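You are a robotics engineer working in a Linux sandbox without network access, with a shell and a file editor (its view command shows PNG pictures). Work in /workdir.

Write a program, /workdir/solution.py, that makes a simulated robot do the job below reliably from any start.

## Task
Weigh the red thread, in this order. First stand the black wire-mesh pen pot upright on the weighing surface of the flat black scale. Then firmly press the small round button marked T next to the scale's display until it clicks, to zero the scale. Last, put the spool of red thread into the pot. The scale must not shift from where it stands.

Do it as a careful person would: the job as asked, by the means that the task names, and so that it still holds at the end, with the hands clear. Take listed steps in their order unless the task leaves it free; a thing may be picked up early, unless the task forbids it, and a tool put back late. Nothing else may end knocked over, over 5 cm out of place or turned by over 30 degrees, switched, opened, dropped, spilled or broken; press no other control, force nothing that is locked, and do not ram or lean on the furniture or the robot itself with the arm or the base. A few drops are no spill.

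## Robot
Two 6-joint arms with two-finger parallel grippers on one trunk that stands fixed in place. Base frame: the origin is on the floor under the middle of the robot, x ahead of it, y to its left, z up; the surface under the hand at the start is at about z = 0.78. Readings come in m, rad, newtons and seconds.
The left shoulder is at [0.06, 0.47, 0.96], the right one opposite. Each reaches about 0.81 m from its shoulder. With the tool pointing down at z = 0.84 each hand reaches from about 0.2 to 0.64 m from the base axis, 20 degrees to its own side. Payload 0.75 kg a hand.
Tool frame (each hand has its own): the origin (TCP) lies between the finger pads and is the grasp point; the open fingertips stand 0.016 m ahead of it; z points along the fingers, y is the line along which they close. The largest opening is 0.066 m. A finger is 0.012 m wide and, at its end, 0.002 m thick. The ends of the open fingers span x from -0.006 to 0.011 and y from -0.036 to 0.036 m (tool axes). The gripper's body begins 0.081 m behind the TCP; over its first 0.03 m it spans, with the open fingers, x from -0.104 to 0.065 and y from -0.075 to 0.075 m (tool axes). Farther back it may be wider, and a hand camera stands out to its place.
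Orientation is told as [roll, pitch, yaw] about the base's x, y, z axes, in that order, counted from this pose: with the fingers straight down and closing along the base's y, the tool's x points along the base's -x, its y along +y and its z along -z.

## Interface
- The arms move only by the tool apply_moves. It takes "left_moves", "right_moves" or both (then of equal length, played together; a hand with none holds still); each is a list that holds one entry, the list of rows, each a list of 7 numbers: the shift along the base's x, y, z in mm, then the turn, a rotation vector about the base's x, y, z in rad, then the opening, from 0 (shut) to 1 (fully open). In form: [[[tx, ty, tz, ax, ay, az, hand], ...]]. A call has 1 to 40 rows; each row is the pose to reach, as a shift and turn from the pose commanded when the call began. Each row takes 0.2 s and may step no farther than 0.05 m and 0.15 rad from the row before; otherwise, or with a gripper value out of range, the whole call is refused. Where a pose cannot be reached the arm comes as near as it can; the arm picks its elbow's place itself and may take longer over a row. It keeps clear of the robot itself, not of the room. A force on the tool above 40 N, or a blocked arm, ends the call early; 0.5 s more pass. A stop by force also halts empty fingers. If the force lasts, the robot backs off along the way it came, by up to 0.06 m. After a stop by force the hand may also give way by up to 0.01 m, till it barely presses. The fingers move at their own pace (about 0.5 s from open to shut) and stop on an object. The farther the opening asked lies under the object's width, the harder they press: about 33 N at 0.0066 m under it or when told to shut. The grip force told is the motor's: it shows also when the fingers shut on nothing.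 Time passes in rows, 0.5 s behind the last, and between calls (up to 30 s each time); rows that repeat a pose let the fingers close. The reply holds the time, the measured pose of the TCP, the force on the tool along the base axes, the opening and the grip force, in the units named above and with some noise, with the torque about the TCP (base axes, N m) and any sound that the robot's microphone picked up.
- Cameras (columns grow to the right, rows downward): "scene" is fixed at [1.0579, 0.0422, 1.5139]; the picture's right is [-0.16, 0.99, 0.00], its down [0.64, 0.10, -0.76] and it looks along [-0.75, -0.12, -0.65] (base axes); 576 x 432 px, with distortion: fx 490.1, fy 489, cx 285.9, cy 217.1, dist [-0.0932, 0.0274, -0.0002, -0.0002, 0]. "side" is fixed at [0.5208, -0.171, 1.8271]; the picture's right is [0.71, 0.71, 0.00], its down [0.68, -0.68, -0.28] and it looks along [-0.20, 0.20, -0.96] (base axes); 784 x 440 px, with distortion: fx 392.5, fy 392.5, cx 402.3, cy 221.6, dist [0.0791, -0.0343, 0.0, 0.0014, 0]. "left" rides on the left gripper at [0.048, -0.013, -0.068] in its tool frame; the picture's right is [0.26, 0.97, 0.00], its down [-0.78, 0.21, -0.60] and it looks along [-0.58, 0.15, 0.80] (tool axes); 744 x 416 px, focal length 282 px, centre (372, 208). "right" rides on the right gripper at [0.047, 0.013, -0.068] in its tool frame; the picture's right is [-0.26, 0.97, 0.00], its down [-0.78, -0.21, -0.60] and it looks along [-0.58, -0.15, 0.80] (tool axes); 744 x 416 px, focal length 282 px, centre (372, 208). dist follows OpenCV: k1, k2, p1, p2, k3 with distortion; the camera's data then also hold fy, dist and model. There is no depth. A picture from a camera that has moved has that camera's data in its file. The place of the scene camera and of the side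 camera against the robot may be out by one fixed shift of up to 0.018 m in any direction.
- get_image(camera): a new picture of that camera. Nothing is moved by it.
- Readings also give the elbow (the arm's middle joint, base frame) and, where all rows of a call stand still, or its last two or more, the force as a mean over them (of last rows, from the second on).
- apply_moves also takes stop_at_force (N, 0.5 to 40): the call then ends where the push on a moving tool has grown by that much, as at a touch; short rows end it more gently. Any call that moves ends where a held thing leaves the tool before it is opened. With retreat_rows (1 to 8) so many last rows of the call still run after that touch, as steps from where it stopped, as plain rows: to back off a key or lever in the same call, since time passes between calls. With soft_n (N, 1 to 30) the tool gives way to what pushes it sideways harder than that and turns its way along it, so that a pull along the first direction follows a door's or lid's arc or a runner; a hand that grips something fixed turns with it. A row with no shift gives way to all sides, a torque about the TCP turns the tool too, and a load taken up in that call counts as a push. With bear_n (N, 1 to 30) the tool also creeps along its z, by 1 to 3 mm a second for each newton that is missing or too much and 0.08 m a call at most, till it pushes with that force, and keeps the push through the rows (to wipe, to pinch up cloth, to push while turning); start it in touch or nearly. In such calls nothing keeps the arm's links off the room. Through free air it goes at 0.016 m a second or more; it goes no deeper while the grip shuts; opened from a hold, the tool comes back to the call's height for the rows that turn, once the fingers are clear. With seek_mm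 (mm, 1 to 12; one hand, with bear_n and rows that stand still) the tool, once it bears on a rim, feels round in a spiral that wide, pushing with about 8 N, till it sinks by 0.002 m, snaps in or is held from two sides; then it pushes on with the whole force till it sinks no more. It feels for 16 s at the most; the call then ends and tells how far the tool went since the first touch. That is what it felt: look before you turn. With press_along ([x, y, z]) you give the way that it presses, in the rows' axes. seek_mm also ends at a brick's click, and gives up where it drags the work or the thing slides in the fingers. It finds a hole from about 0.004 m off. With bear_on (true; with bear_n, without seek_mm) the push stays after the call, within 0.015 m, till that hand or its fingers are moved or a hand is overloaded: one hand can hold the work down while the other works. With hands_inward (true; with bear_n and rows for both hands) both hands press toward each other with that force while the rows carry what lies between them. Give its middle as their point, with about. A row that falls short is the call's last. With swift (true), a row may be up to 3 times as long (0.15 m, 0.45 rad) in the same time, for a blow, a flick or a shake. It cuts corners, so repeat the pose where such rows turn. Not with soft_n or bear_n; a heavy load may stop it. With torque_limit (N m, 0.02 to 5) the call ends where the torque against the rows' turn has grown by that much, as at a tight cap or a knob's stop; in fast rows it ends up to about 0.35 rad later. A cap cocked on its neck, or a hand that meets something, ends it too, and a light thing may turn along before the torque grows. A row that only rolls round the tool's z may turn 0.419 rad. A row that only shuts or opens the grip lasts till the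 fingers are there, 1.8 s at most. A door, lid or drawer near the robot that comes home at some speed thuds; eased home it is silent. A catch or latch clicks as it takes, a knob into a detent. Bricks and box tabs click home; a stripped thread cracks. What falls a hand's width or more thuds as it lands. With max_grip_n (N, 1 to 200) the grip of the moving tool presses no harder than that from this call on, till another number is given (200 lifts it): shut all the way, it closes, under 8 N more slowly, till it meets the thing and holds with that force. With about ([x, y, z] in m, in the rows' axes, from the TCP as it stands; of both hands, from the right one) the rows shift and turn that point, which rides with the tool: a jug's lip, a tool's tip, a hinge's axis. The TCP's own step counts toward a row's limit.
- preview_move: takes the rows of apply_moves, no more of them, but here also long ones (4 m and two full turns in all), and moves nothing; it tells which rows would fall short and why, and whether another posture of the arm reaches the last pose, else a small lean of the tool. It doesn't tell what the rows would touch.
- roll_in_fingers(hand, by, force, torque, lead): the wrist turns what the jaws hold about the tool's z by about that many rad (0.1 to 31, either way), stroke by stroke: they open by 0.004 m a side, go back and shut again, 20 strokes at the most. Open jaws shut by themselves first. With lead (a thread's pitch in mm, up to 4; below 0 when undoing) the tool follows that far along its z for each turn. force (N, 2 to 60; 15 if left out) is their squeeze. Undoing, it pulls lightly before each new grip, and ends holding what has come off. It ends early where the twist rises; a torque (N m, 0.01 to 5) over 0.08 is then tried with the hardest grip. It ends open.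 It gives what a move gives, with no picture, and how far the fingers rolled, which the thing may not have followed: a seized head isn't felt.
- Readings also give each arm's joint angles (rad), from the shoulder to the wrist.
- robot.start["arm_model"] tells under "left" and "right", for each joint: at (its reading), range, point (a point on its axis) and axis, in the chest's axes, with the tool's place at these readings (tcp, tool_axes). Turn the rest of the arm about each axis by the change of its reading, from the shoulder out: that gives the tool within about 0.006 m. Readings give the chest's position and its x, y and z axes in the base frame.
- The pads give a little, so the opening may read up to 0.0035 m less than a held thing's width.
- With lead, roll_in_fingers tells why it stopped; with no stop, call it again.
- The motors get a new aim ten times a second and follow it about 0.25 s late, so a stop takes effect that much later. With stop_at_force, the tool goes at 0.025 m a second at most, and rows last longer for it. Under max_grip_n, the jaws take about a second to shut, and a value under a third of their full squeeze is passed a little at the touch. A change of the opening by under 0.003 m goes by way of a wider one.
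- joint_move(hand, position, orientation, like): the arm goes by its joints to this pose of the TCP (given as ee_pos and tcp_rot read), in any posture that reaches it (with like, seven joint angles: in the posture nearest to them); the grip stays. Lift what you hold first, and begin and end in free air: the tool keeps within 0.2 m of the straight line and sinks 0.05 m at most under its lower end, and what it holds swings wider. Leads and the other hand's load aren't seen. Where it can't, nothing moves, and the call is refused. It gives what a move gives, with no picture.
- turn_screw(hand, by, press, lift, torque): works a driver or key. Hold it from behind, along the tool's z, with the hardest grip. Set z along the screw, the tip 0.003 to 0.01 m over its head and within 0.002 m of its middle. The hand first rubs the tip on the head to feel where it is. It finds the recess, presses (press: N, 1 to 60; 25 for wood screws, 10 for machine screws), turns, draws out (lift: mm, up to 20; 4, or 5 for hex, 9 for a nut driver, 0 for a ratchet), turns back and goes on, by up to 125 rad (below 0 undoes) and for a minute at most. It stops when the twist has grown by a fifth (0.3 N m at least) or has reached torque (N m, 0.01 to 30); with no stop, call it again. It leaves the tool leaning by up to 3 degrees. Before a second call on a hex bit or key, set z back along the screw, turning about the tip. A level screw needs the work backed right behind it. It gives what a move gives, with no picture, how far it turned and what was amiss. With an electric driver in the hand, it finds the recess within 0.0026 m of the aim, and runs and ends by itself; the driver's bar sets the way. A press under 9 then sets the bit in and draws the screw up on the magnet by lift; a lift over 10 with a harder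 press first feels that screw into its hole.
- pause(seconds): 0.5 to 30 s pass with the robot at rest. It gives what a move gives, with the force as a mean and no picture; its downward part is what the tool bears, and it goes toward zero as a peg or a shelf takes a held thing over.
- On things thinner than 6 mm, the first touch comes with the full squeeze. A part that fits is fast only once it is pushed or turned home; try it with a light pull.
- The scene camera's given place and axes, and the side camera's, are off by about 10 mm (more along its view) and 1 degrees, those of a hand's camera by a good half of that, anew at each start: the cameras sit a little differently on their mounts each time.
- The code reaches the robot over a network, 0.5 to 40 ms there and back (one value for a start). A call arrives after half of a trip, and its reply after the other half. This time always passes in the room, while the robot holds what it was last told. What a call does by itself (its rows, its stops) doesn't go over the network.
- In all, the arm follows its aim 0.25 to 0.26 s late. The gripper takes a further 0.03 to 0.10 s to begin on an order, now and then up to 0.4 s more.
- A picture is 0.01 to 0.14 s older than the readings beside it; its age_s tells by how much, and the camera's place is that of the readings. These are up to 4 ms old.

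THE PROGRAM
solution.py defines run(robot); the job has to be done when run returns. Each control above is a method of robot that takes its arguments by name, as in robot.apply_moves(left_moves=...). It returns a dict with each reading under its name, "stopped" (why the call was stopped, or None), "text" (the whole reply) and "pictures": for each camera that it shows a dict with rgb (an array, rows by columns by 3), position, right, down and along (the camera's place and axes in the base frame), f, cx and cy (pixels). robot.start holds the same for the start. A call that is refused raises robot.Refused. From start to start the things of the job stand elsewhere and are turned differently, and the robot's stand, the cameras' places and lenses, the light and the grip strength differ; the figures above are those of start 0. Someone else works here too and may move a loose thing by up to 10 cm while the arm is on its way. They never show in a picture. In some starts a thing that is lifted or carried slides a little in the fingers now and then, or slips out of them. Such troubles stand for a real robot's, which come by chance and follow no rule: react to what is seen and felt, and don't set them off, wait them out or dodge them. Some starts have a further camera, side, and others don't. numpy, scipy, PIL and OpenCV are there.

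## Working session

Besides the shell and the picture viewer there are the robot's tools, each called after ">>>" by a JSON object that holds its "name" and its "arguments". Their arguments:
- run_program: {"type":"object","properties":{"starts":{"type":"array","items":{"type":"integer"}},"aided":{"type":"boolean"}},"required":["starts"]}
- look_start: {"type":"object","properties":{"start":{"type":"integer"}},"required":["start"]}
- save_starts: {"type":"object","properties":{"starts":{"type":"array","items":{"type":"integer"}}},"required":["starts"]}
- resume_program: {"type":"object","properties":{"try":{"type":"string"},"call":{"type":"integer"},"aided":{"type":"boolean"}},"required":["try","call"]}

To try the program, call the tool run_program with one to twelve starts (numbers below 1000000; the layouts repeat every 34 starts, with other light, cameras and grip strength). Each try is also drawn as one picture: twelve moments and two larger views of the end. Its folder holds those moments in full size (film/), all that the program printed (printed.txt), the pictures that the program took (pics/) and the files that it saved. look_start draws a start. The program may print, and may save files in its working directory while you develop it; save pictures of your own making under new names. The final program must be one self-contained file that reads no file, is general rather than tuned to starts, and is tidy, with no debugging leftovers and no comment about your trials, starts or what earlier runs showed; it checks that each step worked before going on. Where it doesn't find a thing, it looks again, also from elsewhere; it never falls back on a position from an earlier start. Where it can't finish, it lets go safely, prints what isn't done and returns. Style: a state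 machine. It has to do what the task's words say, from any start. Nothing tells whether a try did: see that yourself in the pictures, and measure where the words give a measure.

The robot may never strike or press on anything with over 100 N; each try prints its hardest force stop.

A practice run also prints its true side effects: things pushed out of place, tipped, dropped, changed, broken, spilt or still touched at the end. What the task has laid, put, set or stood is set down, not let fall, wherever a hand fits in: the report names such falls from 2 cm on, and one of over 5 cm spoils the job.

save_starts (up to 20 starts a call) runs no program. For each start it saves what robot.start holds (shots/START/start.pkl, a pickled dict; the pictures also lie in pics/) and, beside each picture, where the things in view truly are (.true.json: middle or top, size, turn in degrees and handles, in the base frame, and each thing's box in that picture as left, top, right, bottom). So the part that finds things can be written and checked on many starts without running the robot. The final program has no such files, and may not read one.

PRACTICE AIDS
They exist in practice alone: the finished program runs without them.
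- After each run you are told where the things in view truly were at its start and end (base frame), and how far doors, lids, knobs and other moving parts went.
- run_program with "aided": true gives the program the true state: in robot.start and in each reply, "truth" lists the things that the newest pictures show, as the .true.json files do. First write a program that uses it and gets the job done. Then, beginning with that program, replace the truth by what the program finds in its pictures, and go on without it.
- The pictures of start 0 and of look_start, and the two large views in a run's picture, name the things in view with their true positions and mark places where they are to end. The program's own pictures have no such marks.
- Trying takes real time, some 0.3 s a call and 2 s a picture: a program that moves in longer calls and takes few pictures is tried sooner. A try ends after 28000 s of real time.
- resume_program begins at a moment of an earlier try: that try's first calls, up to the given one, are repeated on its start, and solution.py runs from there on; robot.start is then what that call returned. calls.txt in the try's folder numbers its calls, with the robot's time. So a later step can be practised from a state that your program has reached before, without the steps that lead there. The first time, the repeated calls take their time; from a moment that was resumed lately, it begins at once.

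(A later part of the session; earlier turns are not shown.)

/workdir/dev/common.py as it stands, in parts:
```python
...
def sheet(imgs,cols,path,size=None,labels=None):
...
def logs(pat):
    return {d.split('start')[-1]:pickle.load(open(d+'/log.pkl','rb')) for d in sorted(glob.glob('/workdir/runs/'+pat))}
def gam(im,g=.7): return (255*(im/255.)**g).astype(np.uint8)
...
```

```bash
cd /workdir; ls; ls dev dev/src; cat dev/build.sh; cat dev/src/1_geometry.py
```

```text
dev
pics
runs
shots
solution.py
start0
view
dev:
build.sh
common.py
err.py
err2.py
explib.py
fing.pkl
fing.py
fr.py
fr2.py
pot.py
scal.pkl
scal.py
sol.py
src
t_start.py

dev/src:
1_geometry.py
2_vision.py
#!/bin/bash
cd /workdir/dev; cat src/[0-9]*.py > sol.py
"""Weigh the red thread: pot onto the scale, tare, spool into the pot.

Known shapes are fitted to the edges in the pictures.  Each hand camera is
calibrated on its own fingers, and each arm on the scale.  A state machine
(class Job) does the steps and checks each one before it goes on.
"""
from collections import namedtuple

import cv2
import numpy as np
from scipy.ndimage import map_coordinates
from scipy.spatial.transform import Rotation

# Lengths are in metres, angles in radians.
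TABLE = 0.78
WORK_AREA = ((0.17, 0.78), (-0.76, 0.62))

# The scale in its own frame: origin in the middle of its top, display toward -y.
SCALE_TOP = TABLE + 0.018
SCALE_HALF, SCALE_CORNER, SCALE_PLATE = np.array([0.085, 0.110]), 0.0197, 0.0044
DISPLAY, DISPLAY_HALF = np.array([0.0, -0.0862, 0.0]), np.array([0.031, 0.0125])
BUTTON = np.array([0.055, -0.086, 0.003])
PAN, PAN_HALF = np.array([0.0, 0.018, 0.0]), np.array([0.073, 0.070])

POT_RADIUS, POT_HEIGHT, POT_FLOOR = 0.040, 0.098, 0.003
POT_RIM = (0.0385, 0.0955, 0.0015, 0.0025)   # a hoop: radius, height, half width, half height
POT_FOOT = (0.0370, 0.0030, 0.0015, 0.0030)

SPOOL_RADIUS, SPOOL_HALF = 0.014, 0.0215
THREAD_RADIUS, THREAD_HALF = 0.0122, 0.0185

# The grip frame has the tool's axes and its origin between the ends of the fingers.
UPPER_ARM, FOREARM, WRIST_TO_TCP = np.array([0.06, 0.0, 0.30]), 0.30, 0.1997
TCP_TO_TIP = np.array([0.005, 0.0, 0.0135])
FULL_GAP = 0.066
TIP_HALF_WIDTH, TIP_THICKNESS = 0.0049, 0.0021
FINGER_FRONT, FINGER_BACK, FINGER_INNER, FINGER_OUTER = 0.353, 0.210, 0.098, 0.414  # slopes

X, Y, Z = np.eye(3)
TOOL_DOWN = np.diag([-1.0, 1.0, -1.0])


# ------------------------------------------------------------------ geometry

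def norm(v):
    return np.linalg.norm(v, axis=-1)


def unit(v):
    return v / (norm(v)[..., None] + 1e-12)


def dot(a, b):
    return np.sum(a * b, axis=-1)


def turn(vector):
    return cv2.Rodrigues(np.asarray(vector, float))[0]


def turn_between(start, end):
    return Rotation.from_matrix(end @ start.T).as_rotvec()


def at_height(point, z):
    return np.array([point[0], point[1], z])


def heading_of(vector):
    return float(np.arctan2(vector[1], vector[0]))


def tool_axes(heading, lean=0.0):
    """The tool pointing down, its fingers leaning ahead along the heading."""
    return turn(heading * Z) @ turn(-lean * Y) @ TOOL_DOWN


class Pose(namedtuple("Pose", "p R")):
    def apply(self, points):
        return self.p + points @ self.R.T

    def local(self, points):
        return (points - self.p) @ self.R

    def then(self, other):
        return Pose(self.apply(other.p), self.R @ other.R)

    def inverse(self):
        return Pose(-self.p @ self.R, self.R.T)

    def shifted(self, shift):
        return Pose(self.p + shift, self.R)

    def nudged(self, step):
        return Pose(self.p + step[:3], turn(step[3:]) @ self.R)

    def toward(self, other, share):
        return self.nudged(share * np.r_[other.p - self.p, turn_between(self.R, other.R)])


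class Chain:
    """Kinematics of one arm, from its six joints to the grip frame."""

    def __init__(self, name, start):
        self.sign = 1.0 if name == "right" else -1.0
        self.shoulder = start["chest position"] + np.array(start["arm_model"][name]["point"][1])
        self.axes = np.array([self.sign * Z, Y, Y, self.sign * Z, Y, self.sign * Z])
        self.links = np.array([0 * Z, UPPER_ARM, FOREARM * Z, 0 * Z, 0 * Z,
                               WRIST_TO_TCP * Z + TCP_TO_TIP])

    def forward(self, joints):
        p, R = self.shoulder, np.eye(3)
        for angle, axis, link in zip(joints, self.axes, self.links):
            R = R @ turn(angle * axis)
            p = p + R @ link
        return Pose(p, R)

    def wrist(self, pose):
        return pose.apply(-self.links[-1]) - self.shoulder

    def inverse(self, pose):
        wrist = self.wrist(pose)
        upper, crank = norm(UPPER_ARM), np.arctan2(UPPER_ARM[0], UPPER_ARM[2])
        cosine = (wrist @ wrist - upper ** 2 - FOREARM ** 2) / (2 * upper * FOREARM)
        bend = np.arccos(np.clip(cosine, -1.0, 0.995))
        rise = (np.arctan2(norm(wrist[:2]), wrist[2])
                - np.arctan2(FOREARM * np.sin(bend), upper + FOREARM * np.cos(bend)))
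        waist = heading_of(wrist)
        M = (turn(waist * Z) @ turn((rise + bend) * Y)).T @ pose.R
        return np.array([self.sign * waist, rise - crank, bend + crank,
                         self.sign * np.arctan2(M[1, 2], M[0, 2]),
                         np.arccos(np.clip(M[2, 2], -1.0, 1.0)),
                         self.sign * np.arctan2(M[2, 1], -M[2, 0])])
```

```bash
cd /workdir; cat dev/src/2_vision.py
```

```text
# ------------------------------------------------------------------- pictures

class Camera:
    def __init__(self, picture, pose=None):
        self.picture = picture
        self.pose = pose or Pose(np.array(picture["position"], float),
                                 np.array([picture[k] for k in ("right", "down", "along")], float).T)
        self.focal = np.array([picture["f"], picture.get("fy", picture["f"])], float)
        self.centre = np.array([picture["cx"], picture["cy"]], float)
        self.dist = np.array(picture.get("dist", np.zeros(5)), float)

    def moved_to(self, pose):
        return Camera(self.picture, pose)

    def project(self, points):
        local = self.pose.local(points)
        flat = local[..., :2] / np.maximum(local[..., 2:], 1e-3)
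        if self.dist.any():
            k1, k2, p1, p2, k3 = self.dist
            r2 = np.minimum(dot(flat, flat), 1.8)[..., None]
            flat = (flat * (1 + r2 * (k1 + r2 * (k2 + r2 * k3)) + 2 * (flat @ [p2, p1])[..., None])
                    + r2 * [p2, p1])
        return flat * self.focal + self.centre

    def rays(self, pixels):
        flat = (np.reshape(pixels, (-1, 1, 2)) - self.centre) / self.focal
        flat = cv2.undistortPoints(flat, np.eye(3), self.dist).reshape(-1, 2)
        return unit(np.c_[flat, np.ones(len(flat))] @ self.pose.R.T)

    def on_level(self, pixels, z):
        rays = self.rays(pixels)
        return self.pose.p + rays * ((z - self.pose.p[2]) / np.minimum(rays[:, 2:], -1e-3))


class View:
    """A picture with its camera and the pixels that the fingers leave free."""

    def __init__(self, camera, free=None):
        self.camera = camera
        self.rgb = np.asarray(camera.picture["rgb"], np.float32)
        self.grey = cv2.GaussianBlur(np.log(self.rgb.mean(axis=2) + 20), (0, 0), 0.9)
        self.free = np.ones(self.grey.shape, np.uint8) if free is None else free

    def shows(self, pixels):
        limit = np.array(self.grey.shape[::-1]) - 3
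        inside = np.all((pixels > 2) & (pixels < limit), axis=-1)
        index = np.clip(pixels, 0, limit).astype(int)
        return inside & (self.free[index[..., 1], index[..., 0]] > 0)

    def colour_excess(self, channel):
        """How far one colour channel exceeds the other two, with the table taken as white."""
        rgb = cv2.GaussianBlur(self.rgb, (0, 0), 0.7) + 12
        bright = self.grey >= np.percentile(self.grey, 75)
        rgb = rgb * (np.median(rgb[bright]) / np.median(rgb[bright], axis=0))
        first, second = np.moveaxis(np.delete(rgb, channel, axis=2), 2, 0)
        excess = rgb[..., channel] - np.maximum(first, second) - 0.7 * abs(first - second)
        return (excess / rgb[..., channel]).astype(np.float32)

    def from_above(self, image, grid, z):
        """The image as it would lie on the level z, and where that is in view."""
        pixels = self.camera.project(np.dstack([grid, np.full(grid.shape[:2], z)]))
        maps = np.clip(pixels, -1e4, 1e4).astype(np.float32)
        flat = cv2.remap(image, maps, None, cv2.INTER_LINEAR, borderMode=cv2.BORDER_REPLICATE)
        return flat, self.shows(pixels)


def sample(image, pixels):
    return map_coordinates(image, [pixels[..., 1], pixels[..., 0]], order=1, mode="nearest")


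# ---------------------------------------------------------------- edge fitting

# Points on an outline, its direction there, the way to its bright side, and which should show.
Edges = namedtuple("Edges", "points tangents normals expected")
Fit = namedtuple("Fit", "values covariance support seen")


def edges_of(points, tangents, normals, expected=True):
    points = np.asarray(points, float)
    return Edges(points, np.broadcast_to(tangents, points.shape),
                 np.broadcast_to(normals, points.shape), np.broadcast_to(expected, len(points)))


def joined(parts):
    return Edges(*map(np.concatenate, zip(*parts)))


def placed(edges, pose):
    return Edges(pose.apply(edges.points), edges.tangents @ pose.R.T, edges.normals @ pose.R.T,
                 edges.expected)


def in_picture(camera, edges):
    pixels = camera.project(edges.points)
    along = unit(camera.project(edges.points + 1e-4 * edges.tangents) - pixels)
    across = along[:, ::-1] * [-1, 1]
    bright = camera.project(edges.points + 1e-4 * edges.normals) - pixels
    return pixels, along, across * np.sign(dot(across, bright))[:, None]


def find_edges(image, pixels, along, across, radius):
    """For each point, the offset and the strength of the best dark-to-bright step nearby."""
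    offsets = np.arange(-radius - 0.5, radius + 0.6, 0.5)
    spots = pixels[:, None] + offsets[:, None] * across[:, None]
    profile = np.mean([sample(image, spots + k * along[:, None]) for k in (-1.5, 0, 1.5)], axis=0)
    slope = np.gradient(profile, 0.5, axis=1)
    best = 1 + np.argmax((slope * np.exp(-0.5 * (offsets / radius) ** 2))[:, 1:-1], axis=1)
    before, peak, after = (slope[np.arange(len(best)), best + k] for k in (-1, 0, 1))
    fine = np.clip((after - before) / (2 * (2 * peak - before - after) + 1e-9), -1, 1)
    return offsets[best] + 0.5 * fine, peak


def fit_edges(view, image, sight, mean, covariance, radii, start=None, floor=0.04):
    """Most likely values, given a Gaussian prior; sight(values) gives a camera and edges."""
    root = np.linalg.cholesky(covariance)
    white = np.zeros(len(mean)) if start is None else np.linalg.solve(root, start - mean)
    normal = identity = np.eye(len(mean))
    for radius in radii:
        values = mean + root @ white
        camera, edges = sight(values)
        pixels, along, across = in_picture(camera, edges)
        offsets, strength = find_edges(image, pixels, along, across, radius)
        usable = edges.expected & view.shows(pixels + offsets[:, None] * across) & (strength > floor)
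        trials = (sight(values + 0.002 * column) for column in root.T)
        slopes = np.array([dot(c.project(e.points) - pixels, across) / 0.002 for c, e in trials]).T
        step = np.zeros(len(mean))
        for width in np.geomspace(radius, 0.4 + 0.15 * radius, 5):
            weights = usable / (1 + ((offsets - slopes @ step) / width) ** 2) ** 2
            normal = slopes.T @ (weights[:, None] * slopes) + identity
            step = np.linalg.solve(normal, slopes.T @ (weights * offsets) - white)
        white = white + step
    values = mean + root @ white
    return Fit(values, root @ np.linalg.inv(normal) @ root.T,
               *edge_support(view, image, *sight(values), floor))


def edge_support(view, image, camera, edges, floor):
    """The share of the edge points in view that lie on a like edge, and the share in view."""
    pixels, along, across = in_picture(camera, edges)
    shown = edges.expected & view.shows(pixels)
    offsets, strength = find_edges(image, pixels, along, across, 3)
    found = pixels + offsets[:, None] * across
    askew = abs(sample(image, found + along) - sample(image, found - along)) / 2
    good = shown & (abs(offsets) < 1.3) & (strength > floor) & (askew < 0.45 * strength)
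    return good.sum() / max(shown.sum(), 1), shown.mean()


def spread(*deviations):
    return np.diag(np.square(np.hstack(deviations)))


class EdgeMap:
    """Edge directions on a level, seen from above, for searching outlines over the table."""

    STEP = 0.0025

    def __init__(self, view, z, area):
        fine = table_grid(area, self.STEP / 2)
        rows, columns = fine.shape[0] // 2, fine.shape[1] // 2
        fine = fine[:2 * rows, :2 * columns]
        flat, shown = view.from_above(view.grey, fine, z)
        self.grid, flat, shown = (cv2.resize(np.float32(a), (columns, rows),
                                             interpolation=cv2.INTER_AREA) for a in (fine, flat, shown))
        slope = np.dstack(np.gradient(cv2.GaussianBlur(flat, (0, 0), 0.7)))
        shown = cv2.erode(shown, np.ones((3, 3), np.uint8)) > 0.99
        self.field = np.float32(slope / (norm(slope)[..., None] + 0.06) * shown[..., None])

    def match(self, edges, blur=0.0):
        """For each place, how well the edges fit when their origin lies there."""
        half = int(abs(edges.points[:, :2]).max() / self.STEP) + 3
        kernel = np.zeros((2 * half + 1, 2 * half + 1, 2), np.float32)
        index = np.round(edges.points[:, :2] / self.STEP).astype(int) + half
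        np.add.at(kernel, tuple(index.T), edges.normals[:, :2] / len(index))
        if blur:
            kernel = cv2.GaussianBlur(kernel, (0, 0), blur)
        return sum(cv2.filter2D(self.field[..., k], -1, kernel[..., k],
                                borderType=cv2.BORDER_CONSTANT) for k in (0, 1))


def table_grid(area, step):
    return np.dstack(np.meshgrid(*(np.arange(*span, step) for span in area), indexing="ij"))


def peaks(score, count, apart=12):
    score = score.copy()
    for _ in range(count):
        row, column = np.unravel_index(score.argmax(), score.shape)
        yield row, column
        score[max(row - apart, 0):row + apart, max(column - apart, 0):column + apart] = -np.inf


# ---------------------------------------------------------------- the fingers

def finger_edges(gap):
    back = np.linspace(0.002, 0.030, 15)[:, None]
    parts = []
    for side in (1, -1):
        front = np.array([-FINGER_FRONT, side * FINGER_INNER, -1])
        outer = np.array([FINGER_BACK, side * FINGER_OUTER, -1])
        corner = side * gap / 2 * Y
        parts += [edges_of(corner - TIP_HALF_WIDTH * X + back * front, front, -X),
                  edges_of(corner + [TIP_HALF_WIDTH, side * TIP_THICKNESS, 0] + back * outer,
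                           outer, X + side * Y),
                  edges_of(corner + np.linspace(-0.003, 0.003, 7)[:, None] * X, X, Z)]
    return joined(parts)


def finger_corners(gap, side, back):
    """The finger's cross-section so far behind its end."""
    return np.array([[x, side * (gap / 2 + y), -back]
                     for x in (-TIP_HALF_WIDTH - FINGER_FRONT * back, TIP_HALF_WIDTH + FINGER_BACK * back)
                     for y in (FINGER_INNER * back, TIP_THICKNESS + FINGER_OUTER * back)])


def free_of_fingers(camera, gap):
    """Pixels that the fingers don't cover, for a camera given in the grip frame."""
    covered = np.zeros(camera.picture["rgb"].shape[:2], np.uint8)
    for side in (1, -1):
        blade = np.vstack([finger_corners(gap, side, back) for back in (0.0, 0.065)])
        root = np.array([[x, side * (gap / 2 + y), z] for y in (0.005, 0.034)
                         for x, z in ((0.0, -0.05), (0.019, -0.053), (0.030, -0.060),
                                      (0.032, -0.070), (0.0, -0.085))])
        for corners in (blade, root):
            pixels = np.clip(camera.project(corners), -5000, 5000).astype(np.int32)
            cv2.fillConvexPoly(covered, cv2.convexHull(pixels), 1)
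    return 1 - cv2.dilate(covered, np.ones((9, 9), np.uint8))


def fit_mount(views, mount, gap):
    """The hand camera's pose in the grip frame, from pictures of the open fingers."""
    brightest = np.max([view.grey for view in views], axis=0)
    view, edges = View(views[0].camera), finger_edges(gap)
    camera = view.camera.moved_to(mount)
    _, _, across = in_picture(camera, edges)
    steps = np.arange(-0.016, 0.0161, 0.001)
    shifts = np.stack(np.meshgrid(steps, steps, 1.5 * steps[::2]), -1).reshape(-1, 3) @ mount.R.T
    pixels = camera.project(edges.points - shifts[:, None])
    rise = sample(brightest, pixels + 3 * across) - sample(brightest, pixels - 3 * across)
    start = np.r_[shifts[np.minimum(rise, 0.6).sum(axis=1).argmax()], 0, 0, 0]
    fit = fit_edges(view, brightest, lambda v: (camera.moved_to(mount.nudged(v)), edges),
                    np.zeros(6), spread([0.008] * 3, [0.005] * 3), (5, 3, 2, 2), start)
    return mount.nudged(fit.values), fit.support


# ------------------------------------------------------------------ the scale

def scale_outline():
    rim, display = [], []
    for quarter in range(4):
        R = turn(quarter * np.pi / 2 * Z)
        wide, long = np.roll(SCALE_HALF, quarter) - SCALE_CORNER
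        angles = np.r_[np.zeros(22), np.linspace(0, np.pi / 2, 6)[1:-1]]
        out = np.c_[np.cos(angles), np.sin(angles), 0 * angles]
        core = wide * X + np.r_[np.linspace(-long, long, 22), [long] * 4][:, None] * Y
        rim.append(placed(edges_of(core + SCALE_CORNER * out, np.cross(Z, out), out), Pose(0 * Z, R)))
        wide, long = np.roll(DISPLAY_HALF, quarter)
        line = wide * X + np.arange(-long + 0.003, long - 0.002, 0.004)[:, None] * Y
        display.append(placed(edges_of(line, Y, -X), Pose(DISPLAY, R)))
    return joined(rim), joined(display)


SCALE_RIM, DISPLAY_FRAME = scale_outline()


def scale_pose(values):
    return Pose(at_height(values, SCALE_TOP), turn(values[2] * Z))


def scale_edges(pose, eye):
    """The outline as seen from the eye; on the sides that face it, the plate's lower edge."""
    facing = np.clip(dot(pose.local(eye) - SCALE_RIM.points, SCALE_RIM.normals) / 0.01, 0, 1)
    rim = SCALE_RIM._replace(points=SCALE_RIM.points - SCALE_PLATE * facing[:, None] * Z)
    return placed(joined([rim, DISPLAY_FRAME]), pose)


def beyond_scale(scale, points):
    """How far points lie outside the scale's outline, seen from above (below 0 inside)."""
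    excess = abs(scale.local(points)[..., :2]) - (SCALE_HALF - SCALE_CORNER)
    return norm(np.maximum(excess, 0)) + np.minimum(excess.max(axis=-1), 0) - SCALE_CORNER


def scale_candidates(view, area=WORK_AREA, count=3):
    """Likely values of (x, y, yaw) for the scale."""
    edge_map = EdgeMap(view, SCALE_TOP, area)
    outline = joined([SCALE_RIM, DISPLAY_FRAME])
    yaws = np.radians(np.arange(0, 360, 5))
    scores = np.array([edge_map.match(placed(outline, Pose(0 * Z, turn(yaw * Z))), 1.2) for yaw in yaws])
    for place in peaks(scores.max(axis=0), count):
        best = scores[:, place[0], place[1]].argmax()
        for yaw in (yaws[best], yaws[best] - np.pi):
            yield np.r_[edge_map.grid[place], yaw]


def find_scale(view, area=WORK_AREA):
    """The best fit of (x, y, yaw) in a view whose camera may be somewhat off."""
    def sight(values):
        centre = at_height(values, SCALE_TOP)
        camera = view.camera.pose.shifted(values[3] * unit(centre - view.camera.pose.p))
        pose = scale_pose(values).nudged(np.r_[0, 0, 0, values[4:], 0])
        return view.camera.moved_to(camera), scale_edges(pose, camera.p)

    distance = view.camera.pose.p[2] - TABLE
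    radii = (4, 3, 2, 2) if distance > 0.5 else (12, 8, 5, 3, 2, 2)
    fits = [fit_edges(view, view.grey, sight, np.r_[values, 0, 0, 0],
                      spread(0.02, 0.02, 0.1, 0.015, 0.04, 0.04), radii, floor=0.03)
            for values in scale_candidates(view, area)]
    return max(fits, key=lambda fit: fit.support * np.sqrt(fit.seen))


# -------------------------------------------------------------------- the pot

def circle(count):
    angles = np.linspace(0, 2 * np.pi, count, endpoint=False)
    return np.c_[np.cos(angles), np.sin(angles), 0 * angles]


def hoop_edges(hoop, eye, side):
    """The outer (side 1) or inner (side -1) contour of a hoop about the z axis."""
    radius, height, half_width, half_height = hoop
    out = circle(60)
    middle, tangents = radius * out + height * Z, np.cross(Z, out)
    normals = side * unit(np.cross(tangents, eye - middle)) * np.sign(eye[2] - height)
    bulge = np.hypot(half_width * dot(normals, out), half_height * normals[:, 2])
    return edges_of(middle + bulge[:, None] * normals, tangents, normals)


def where_sight_ends(eye, points, z):
    rays = points - eye
    return eye + rays * ((z - eye[2]) / np.minimum(rays[:, 2:], -1e-4))


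def pot_edges(pose, eye, scale=None):
    """The rim and the foot, where they stand against something brighter; origin under the foot."""
    local_eye = pose.local(eye)
    rim = joined([hoop_edges(POT_RIM, local_eye, side) for side in (1, -1)])
    behind = where_sight_ends(local_eye, rim.points, POT_FOOT[1])
    rim = rim._replace(expected=norm(behind[:, :2]) > POT_RADIUS + 0.004)
    edges = placed(joined([rim, hoop_edges(POT_FOOT, local_eye, 1)]), pose)
    if scale is None:
        return edges
    clear = beyond_scale(scale, where_sight_ends(eye, edges.points, SCALE_TOP)) > 0.006
    return edges._replace(expected=edges.expected & clear)


def fit_pot(view, pose, deviations, radii, scale=None):
    """The pot's pose near the given one; deviations are of its shift and its tilt."""
    def pot(values):
        return pose.nudged(np.r_[values, 0])

    fit = fit_edges(view, view.grey,
                    lambda v: (view.camera, pot_edges(pot(v), view.camera.pose.p, scale)),
                    np.zeros(5), spread(deviations), radii)
    return fit._replace(values=pot(fit.values))


def find_pot(view, area=WORK_AREA, foot=TABLE, scale=None, doubt=0.012):
    """The best fit of an upright pot; doubt is how far the camera's height may be off."""
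    out = circle(90)
    ring = joined([edges_of((POT_RIM[0] + side * 0.0035) * out, X, side * out) for side in (1, -1)])
    rim_map = EdgeMap(view, foot + POT_RIM[1], area)
    score = cv2.dilate(rim_map.match(ring), np.ones((3, 3), np.uint8))
    if foot == TABLE:
        disc = edges_of((POT_FOOT[0] + 0.002) * out, X, out)
        score += 0.7 * cv2.dilate(EdgeMap(view, foot + POT_FOOT[1], area).match(disc, 1.0),
                                  np.ones((3, 3), np.uint8))
    fits = []
    for place in peaks(score, 3):
        pose = Pose(at_height(rim_map.grid[place], foot), np.eye(3))
        reach = 0.006 * view.camera.focal[0] / norm(pose.p + POT_HEIGHT * Z - view.camera.pose.p)
        fits.append(fit_pot(view, pose, [0.01, 0.01, doubt, 3 * doubt, 3 * doubt],
                            np.geomspace(max(reach, 2), 2, 5), scale))
    return max(fits, key=lambda fit: fit.support * np.sqrt(fit.seen))


# ----------------------------------------------------------------- the spools

def shows_thread(eye, rays):
    """Whether rays, in the spool's frame, end on its thread."""
    a, b = dot(rays[:, :2], rays[:, :2]) + 1e-12, rays[:, :2] @ eye[:2]
    root = b * b - a * (eye[:2] @ eye[:2] - THREAD_RADIUS ** 2)
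    depth = (-b - np.sqrt(np.maximum(root, 0))) / a
    hit = (root > 0) & (abs(eye[2] + depth * rays[:, 2]) < THREAD_HALF)
    if abs(eye[2]) > THREAD_HALF:
        depth = (np.sign(eye[2]) * THREAD_HALF - eye[2]) / (rays[:, 2:] + 1e-12)
        hit &= norm(eye[:2] + depth * rays[:, :2]) > SPOOL_RADIUS
    return hit


def thread_edges(pose, eye):
    """The border of the thread as seen from the eye; origin in the spool's middle."""
    eye = pose.local(eye)
    out = circle(40)
    parts = [edges_of(radius * out + end * THREAD_HALF * Z, np.cross(Z, out), -end * Z)
             for radius in (THREAD_RADIUS, SPOOL_RADIUS) for end in (1, -1)]
    aside = np.arccos(min(THREAD_RADIUS / norm(eye[:2]), 1.0))
    for angle in heading_of(eye) + np.array([aside, -aside]):
        edge = turn(angle * Z) @ X
        parts.append(edges_of(THREAD_RADIUS * edge + np.linspace(-1, 1, 14)[:, None] * THREAD_HALF * Z,
                              Z, -edge))
    edges = joined(parts)
    rays = edges.points - eye
    across = unit(np.cross(edges.tangents, rays))
    across *= 0.0004 * np.sign(dot(across, edges.normals))[:, None]
    border = shows_thread(eye, rays + across) & ~shows_thread(eye, rays - across)
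    return placed(edges._replace(expected=border), pose)


def spool_overlap(view, pose, pixels, coloured):
    """Slide the spool level onto a coloured patch; gives its pose and the share of overlap."""
    rays, drawn = view.camera.rays(pixels), np.zeros(len(pixels), bool)
    for _ in range(4):
        drawn = shows_thread(pose.local(view.camera.pose.p), rays @ pose.R)
        if not drawn.any():
            break
        seen, modelled = view.camera.on_level([pixels[coloured].mean(0), pixels[drawn].mean(0)],
                                              pose.p[2])
        pose = pose.shifted(seen - modelled)
    return pose, (drawn & coloured).sum() / (drawn | coloured).sum()


def find_spools(view, channel, scale=None, doubt=0.004):
    """Fits of spools with thread of that colour, standing or lying, the best first."""
    excess = view.colour_excess(channel)
    level = 0.27 if channel == 0 else 0.12
    count, labels, stats, centres = cv2.connectedComponentsWithStats(
        np.uint8(excess > level) * view.free)
    fits = []
    for label in range(1, count):
        place = view.camera.on_level(centres[label], TABLE + SPOOL_RADIUS)[0]
        radius = SPOOL_RADIUS * view.camera.focal[0] / max(view.camera.pose.local(place)[2], 0.02)
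        if not (in_area(place, WORK_AREA) and 0.25 < stats[label, 4] / radius ** 2 < 12):
            continue
        steps = np.arange(-3.2 * radius, 3.2 * radius, max(1.0, radius / 10))
        pixels = np.round(centres[label] + np.stack(np.meshgrid(steps, steps), -1).reshape(-1, 2))
        pixels = pixels[view.shows(pixels)]
        half = 0.5 * np.percentile(excess[labels == label], 70)
        coloured = sample(excess, pixels) > max(half, 0.7 * level)
        if coloured.sum() < 4:
            continue
        floor = SCALE_TOP if scale is not None and beyond_scale(scale, place) < 0 else TABLE
        guesses = [Pose(at_height(place, floor + SPOOL_HALF), np.eye(3))]
        guesses += [Pose(at_height(place, floor + SPOOL_RADIUS), turn(yaw * Z) @ turn(np.pi / 2 * Y))
                    for yaw in np.arange(8) * np.pi / 8]
        found = [spool_overlap(view, guess, pixels, coloured) for guess in guesses]
        pose, overlap = max(found, key=lambda item: item[1] + 0.08 * item[0].R[2, 2])
        if radius > 9 and overlap > 0.4:
            pose = fit_thread(view, excess, pose, radius, doubt)
        fits.append(Fit(pose, None, overlap, radius))
    return sorted(fits, key=lambda fit: -fit.support)


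def fit_thread(view, excess, pose, radius, doubt):
    def spool(values):
        return pose.nudged(np.r_[values[:3], 0, 0, values[3]])

    fit = fit_edges(view, excess, lambda v: (view.camera, thread_edges(spool(v), view.camera.pose.p)),
                    np.zeros(4), spread(0.005, 0.005, doubt, 0.3), (radius / 4, 2, 2), floor=0.02)
    return spool(fit.values)


def in_area(point, area):
    return all(low < value < high for value, (low, high) in zip(point, area))
```

```bash
cd /workdir; cat dev/common.py; cat dev/explib.py; cat dev/t_start.py
```

```text
import pickle, json, glob, os, numpy as np, cv2
def load(n):
    return pickle.load(open(f'/workdir/shots/{n}/start.pkl','rb'))
def truth(n):
    out={}
    for f in sorted(glob.glob(f'/workdir/shots/{n}/pics/*.true.json')):
        for t in json.load(open(f))['things']:
            key=(t['name'],tuple(t.get('centre',t.get('top',[]))))
            out[key]=t
    return list(out.values())
def sheet(imgs,cols,path,size=None,labels=None):
    if size is None: size=(imgs[0].shape[1],imgs[0].shape[0])
    rows=(len(imgs)+cols-1)//cols
    S=np.zeros((rows*size[1],cols*size[0],3),np.uint8)
    for i,im in enumerate(imgs):
        if im.ndim==2: im=np.dstack([im]*3)
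        k=min(size[0]/im.shape[1],size[1]/im.shape[0])
        im=cv2.resize(im,(int(im.shape[1]*k),int(im.shape[0]*k)),interpolation=cv2.INTER_AREA if k<1 else cv2.INTER_CUBIC)
        if labels: cv2.putText(im,str(labels[i]),(3,15),0,0.55,(255,255,0),2)
        r,c=divmod(i,cols)
        S[r*size[1]:r*size[1]+im.shape[0],c*size[0]:c*size[0]+im.shape[1]]=im
    cv2.imwrite(path,S[...,::-1])
from scipy.spatial.transform import Rotation as Rot
R0=np.diag([-1.,1,-1])
def toolR(rpy): return Rot.from_euler('xyz',rpy).as_matrix()@R0
def camR(p): return np.array([p['right'],p['down'],p['along']]).T
def proj(p,X):
    X=np.atleast_2d(X); q=(X-p['position'])@camR(p)
    x=q[:,0]/q[:,2]; y=q[:,1]/q[:,2]
    if 'dist' in p:
        k1,k2,p1,p2,k3=p['dist']; r2=x*x+y*y; k=1+k1*r2+k2*r2**2+k3*r2**3
        x,y=x*k+2*p1*x*y+p2*(r2+2*x*x), y*k+p1*(r2+2*y*y)+2*p2*x*y
    return np.c_[p['f']*x+p['cx'],p.get('fy',p['f'])*y+p['cy']]
np.set_printoptions(precision=4,suppress=True,linewidth=180)
def logs(pat):
    return {d.split('start')[-1]:pickle.load(open(d+'/log.pkl','rb')) for d in sorted(glob.glob('/workdir/runs/'+pat))}
def gam(im,g=.7): return (255*(im/255.)**g).astype(np.uint8)
def fk(h,q):
    s=1 if h=='right' else -1; q=np.array(q,float)
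    if len(q)==7: q=q[[0,1,3,4,5,6]]
    p=np.array([.06,-.47*s,.96]); R=np.eye(3); ax=[];pt=[]
    for a,v,l in zip(q,([0,0,s],[0,1,0],[0,1,0],[0,0,s],[0,1,0],[0,0,s]),([0,0,0],[.06,0,.3],[0,0,.3],[0,0,0],[0,0,0],[0,0,.1997])):
        ax.append(R@v); pt.append(p); R=R@Rot.from_rotvec(a*np.array(v,float)).as_matrix(); p=p+R@l
    return p,R,np.array(ax),np.array(pt)
def ik(h,p,R):
    s=1 if h=='right' else -1; w=p-.1997*R[:,2]-[.06,-.47*s,.96]; a=np.arctan2(w[1],w[0]); r=np.hypot(w[0],w[1]); d=np.hypot(r,w[2]); U=np.hypot(.06,.3)
    e=np.arccos(np.clip((d*d-U*U-.09)/(2*U*.3),-1,1)); b=np.arctan2(r,w[2])-np.arctan2(.3*np.sin(e),U+.3*np.cos(e)); k=np.arctan2(.06,.3)
    M=Rot.from_euler('ZY',[a,b+e]).as_matrix().T@R; z=Rot.from_matrix(M).as_euler('ZYZ')
    return np.array([s*a,b-k,e+k,s*z[0],z[1],s*z[2]])
import numpy as np, pickle, time
from scipy.spatial.transform import Rotation as Rot
R0=np.diag([-1.,1,-1])
SH={'left':np.array([.06,.47,.96]),'right':np.array([.06,-.47,.96])}
def toolR(rpy): return Rot.from_euler('xyz',rpy).as_matrix()@R0
def orient(h,p,tilt,spin=0.):
    a=np.arctan2(p[1]-SH[h][1],p[0]-SH[h][0])
    return Rot.from_euler('z',a).as_matrix()@Rot.from_euler('y',-tilt).as_matrix()@Rot.from_euler('z',spin).as_matrix()@R0
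def wd(h,p,R): return np.linalg.norm(p-.2*R[:,2]-SH[h])
class X:
    def __init__(s,robot):
        s.robot=robot; s.r=robot.start; s.g={'left':1,'right':1}; s.log=[]
        s.T=robot.start.get('truth',[])
    def th(s,name):
        if name=='red': return np.array([t for t in s.T if t['name']=='thread spool' and t['yaw']!=-90][0]['centre'])
        t=[t for t in s.T if t['name']==name][0]
        return np.array(t.get('centre',t.get('top')))
    def pos(s,h): return np.array(s.r[h+'_ee_pos'])
    def rot(s,h): return toolR(s.r[h+'_tcp_rot'])
    def rel(s,h,d,w=(0,0,0),g=None,hold=2,step=.03,**kw):
        g=s.g[h] if g is None else g; s.g[h]=g
        d=np.array(d,float); w=np.array(w,float)
        n=int(max(1,np.ceil(np.linalg.norm(d)/step),np.ceil(np.linalg.norm(w)/.12)))
        rows=[[*(1000*d*min(1,(i+1)/n)),*(w*min(1,(i+1)/n)),g] for i in range(n+hold)]
        s.r=r=s.robot.apply_moves(**{h+'_moves':[[[float(x) for x in q] for q in rows]]},**kw)
        extra=[k for k in r if not k.startswith(('left','right','chest')) and k not in ('clock','stopped','text','truth','pictures')]
        print(h,'d',np.round(d,4),'got',r[h+'_ee_pos'],r[h+'_tcp_rot'],'F',r[h+'_ft_force'],'gap',r[h+'_finger_gap'],r['stopped'],r['clock'],{k:r[k] for k in extra})
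        return r
    def go(s,h,p,R,g=None,**kw):
        return s.rel(h,np.array(p)-s.pos(h),Rot.from_matrix(R@s.rot(h).T).as_rotvec(),g,**kw)
    def pic(s,c,tag):
        r=s.robot.get_image(camera=c); s.log.append(dict(tag=tag,cam=c,read={k:v for k,v in s.r.items() if k not in('pictures','truth')},pic=r['pictures'][c],truth=r.get('truth'))); return r
    def save(s): pickle.dump(s.log,open('log.pkl','wb'))
import sys,time
from common import *
import sol as S
def tr(n):
    T=truth(n); g=lambda k:[t for t in T if t['name']==k]
    sc=g('parcel scale')[0]
    return dict(scale=np.r_[sc['centre'][:2],np.radians(sc['yaw'])],pot=np.array(g('pen pot')[0]['centre']),red=np.array([t for t in g('thread spool') if t['yaw']!=-90][0]['centre']),green=np.array([t for t in g('thread spool') if t['yaw']==-90][0]['centre']))
if __name__=='__main__':
  for n in range(int(sys.argv[1]),int(sys.argv[2])):
    s=load(n); T=tr(n); out=[]
    for c in('scene','side'):
        if c not in s['pictures']: continue
        v=S.View(S.Camera(s['pictures'][c])); t=time.process_time()
        f=S.find_scale(v); dy=(np.degrees(f.values[2]-T['scale'][2])+180)%360-180
        o='S %3d %4d %.2f'%(1000*S.norm(f.values[:2]-T['scale'][:2]),dy,f.support)
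        f=S.find_pot(v); o+=' P %3d %.2f'%(1000*S.norm(f.values.p[:2]-T['pot'][:2]),f.support)
        for ch,k in((0,'red'),(1,'green')):
            o+=' '+k[0].upper()+' '+','.join('%d%s/%.2f'%(1000*S.norm(f.values.p[:2]-T[k][:2]),'' if f.values.R[2,2]>.5 else 'L',f.support) for f in S.find_spools(v,ch))
        out.append(o.ljust(58))
    print(n,'|'.join(out),'%.1f'%(time.process_time()-t),flush=True)
```

View /workdir/start0/pics/000_scene.png

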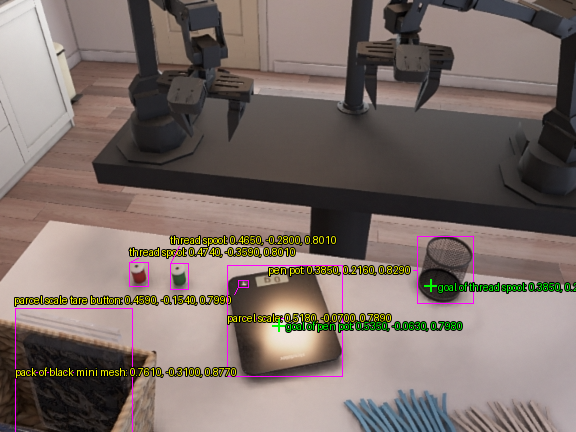

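```bash
cd /workdir/dev; cat > t_sheet.py <<'E'
from common import *
L=logs('004_start5')['5']
print([(i,e['tag'],e['cam']) for i,e in enumerate(L)])
idx=[4,5,6,8,14,15,16,19,22]
sheet([gam(L[i]['pic']['rgb']) for i in idx],3,'../view/a.png',(620,347),[f"{i} {L[i]['tag']}" for i in idx])
print(L[4]['read'].keys()); print({k:v for k,v in L[4]['pic'].items() if k!='rgb'}); print(L[4]['truth'])
E
python3 t_sheet.py
```

```text
[(0, 'g1', 'left'), (1, 'g0.7', 'left'), (2, 'g0.4', 'left'), (3, 'g0', 'left'), (4, 'pot', 'left'), (5, 'pot', 'left'), (6, 'scale', 'left'), (7, 'scale', 'left'), (8, 'scale', 'left'), (9, 'scale', 'left'), (10, 'g1', 'right'), (11, 'g0.7', 'right'), (12, 'g0.4', 'right'), (13, 'g0', 'right'), (14, 'spool', 'right'), (15, 'spool', 'right'), (16, 'scale', 'right'), (17, 'scale', 'right'), (18, 'scale', 'right'), (19, 'scale', 'right'), (20, 'scale', 'right'), (21, 'scale', 'right'), (22, 'scale', 'right'), (23, 'scale', 'right'), (24, 'scale', 'right'), (25, 'scale', 'right'), (26, 'scale', 'right')]
dict_keys(['stopped', 'text', 'clock', 'left_ee_pos', 'left_tcp_rot', 'left_ft_force', 'left_mean force', 'left_ft_torque', 'left_finger_gap', 'left_grip_force', 'left_joint angles', 'left_elbow', 'right_ee_pos', 'right_tcp_rot', 'right_ft_force', 'right_mean force', 'right_ft_torque', 'right_finger_gap', 'right_grip_force', 'right_joint angles', 'right_elbow', "left joints allow a turn about the tool's z of", 'chest position', 'chest axes'])
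{'position': array([0.3825, 0.1579, 1.0675]), 'right': array([0.4603, 0.8877, 0.0003]), 'down': array([ 0.7144, -0.3706,  0.5936]), 'along': array([ 0.5271, -0.273 , -0.8047]), 'f': 281.6, 'cx': 372.0, 'cy': 208.0, 'age_s': 0.027}
[{'name': 'pen pot', 'centre': [0.428, 0.137, 0.829], 'size': [0.08, 0.08, 0.098], 'yaw': -72.0, 'tilt': 0, 'foot_top_z': [0.78, 0.878]}, {'name': 'parcel scale pan', 'top': [0.483, -0.086, 0.798], 'size': [0.146, 0.14], 'yaw': -90.0}, {'name': 'parcel scale tare button', 'centre': [0.379, -0.141, 0.799], 'handles': [[0.379, -0.141, 0.801]], 'moves': 'slides', 'axis': [0.0, 0.0, -1.0], 'now': -0.0, 'shut_open': [0.0, 0.002]}, {'name': 'thread spool', 'centre': [0.513, -0.281, 0.801], 'size': [0.028, 0.028, 0.043], 'yaw': 47.0, 'tilt': 0, 'foot_top_z': [0.78, 0.823]}, {'name': 'parcel scale', 'centre': [0.465, -0.086, 0.789], 'size': [0.17, 0.22, 0.018], 'yaw': -90.0, 'tilt': 0, 'foot_top_z': [0.78, 0.798]}, {'name': 'thread spool', 'centre': [0.385, -0.316, 0.801], 'size': [0.028, 0.028, 0.043], 'yaw': -90.0, 'tilt': 0, 'foot_top_z': [0.78, 0.823]}, {'name': 'pack of black mini mesh', 'centre': [0.711, -0.16, 0.877], 'corners': [[0.743, -0.093, 0.797], [0.683, -0.085, 0.997], [0.678, -0.234, 0.997], [0.739, -0.229, 0.797]], 'top_z': 0.997}, {'name': 'blue fringe purse', 'centre': [0.694, 0.328, 0.792], 'corners': [[0.86, 0.325, 0.796], [0.82, 0.438, 0.795], [0.566, 0.367, 0.781], [0.61, 0.206, 0.784]], 'top_z': 0.812}]
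```

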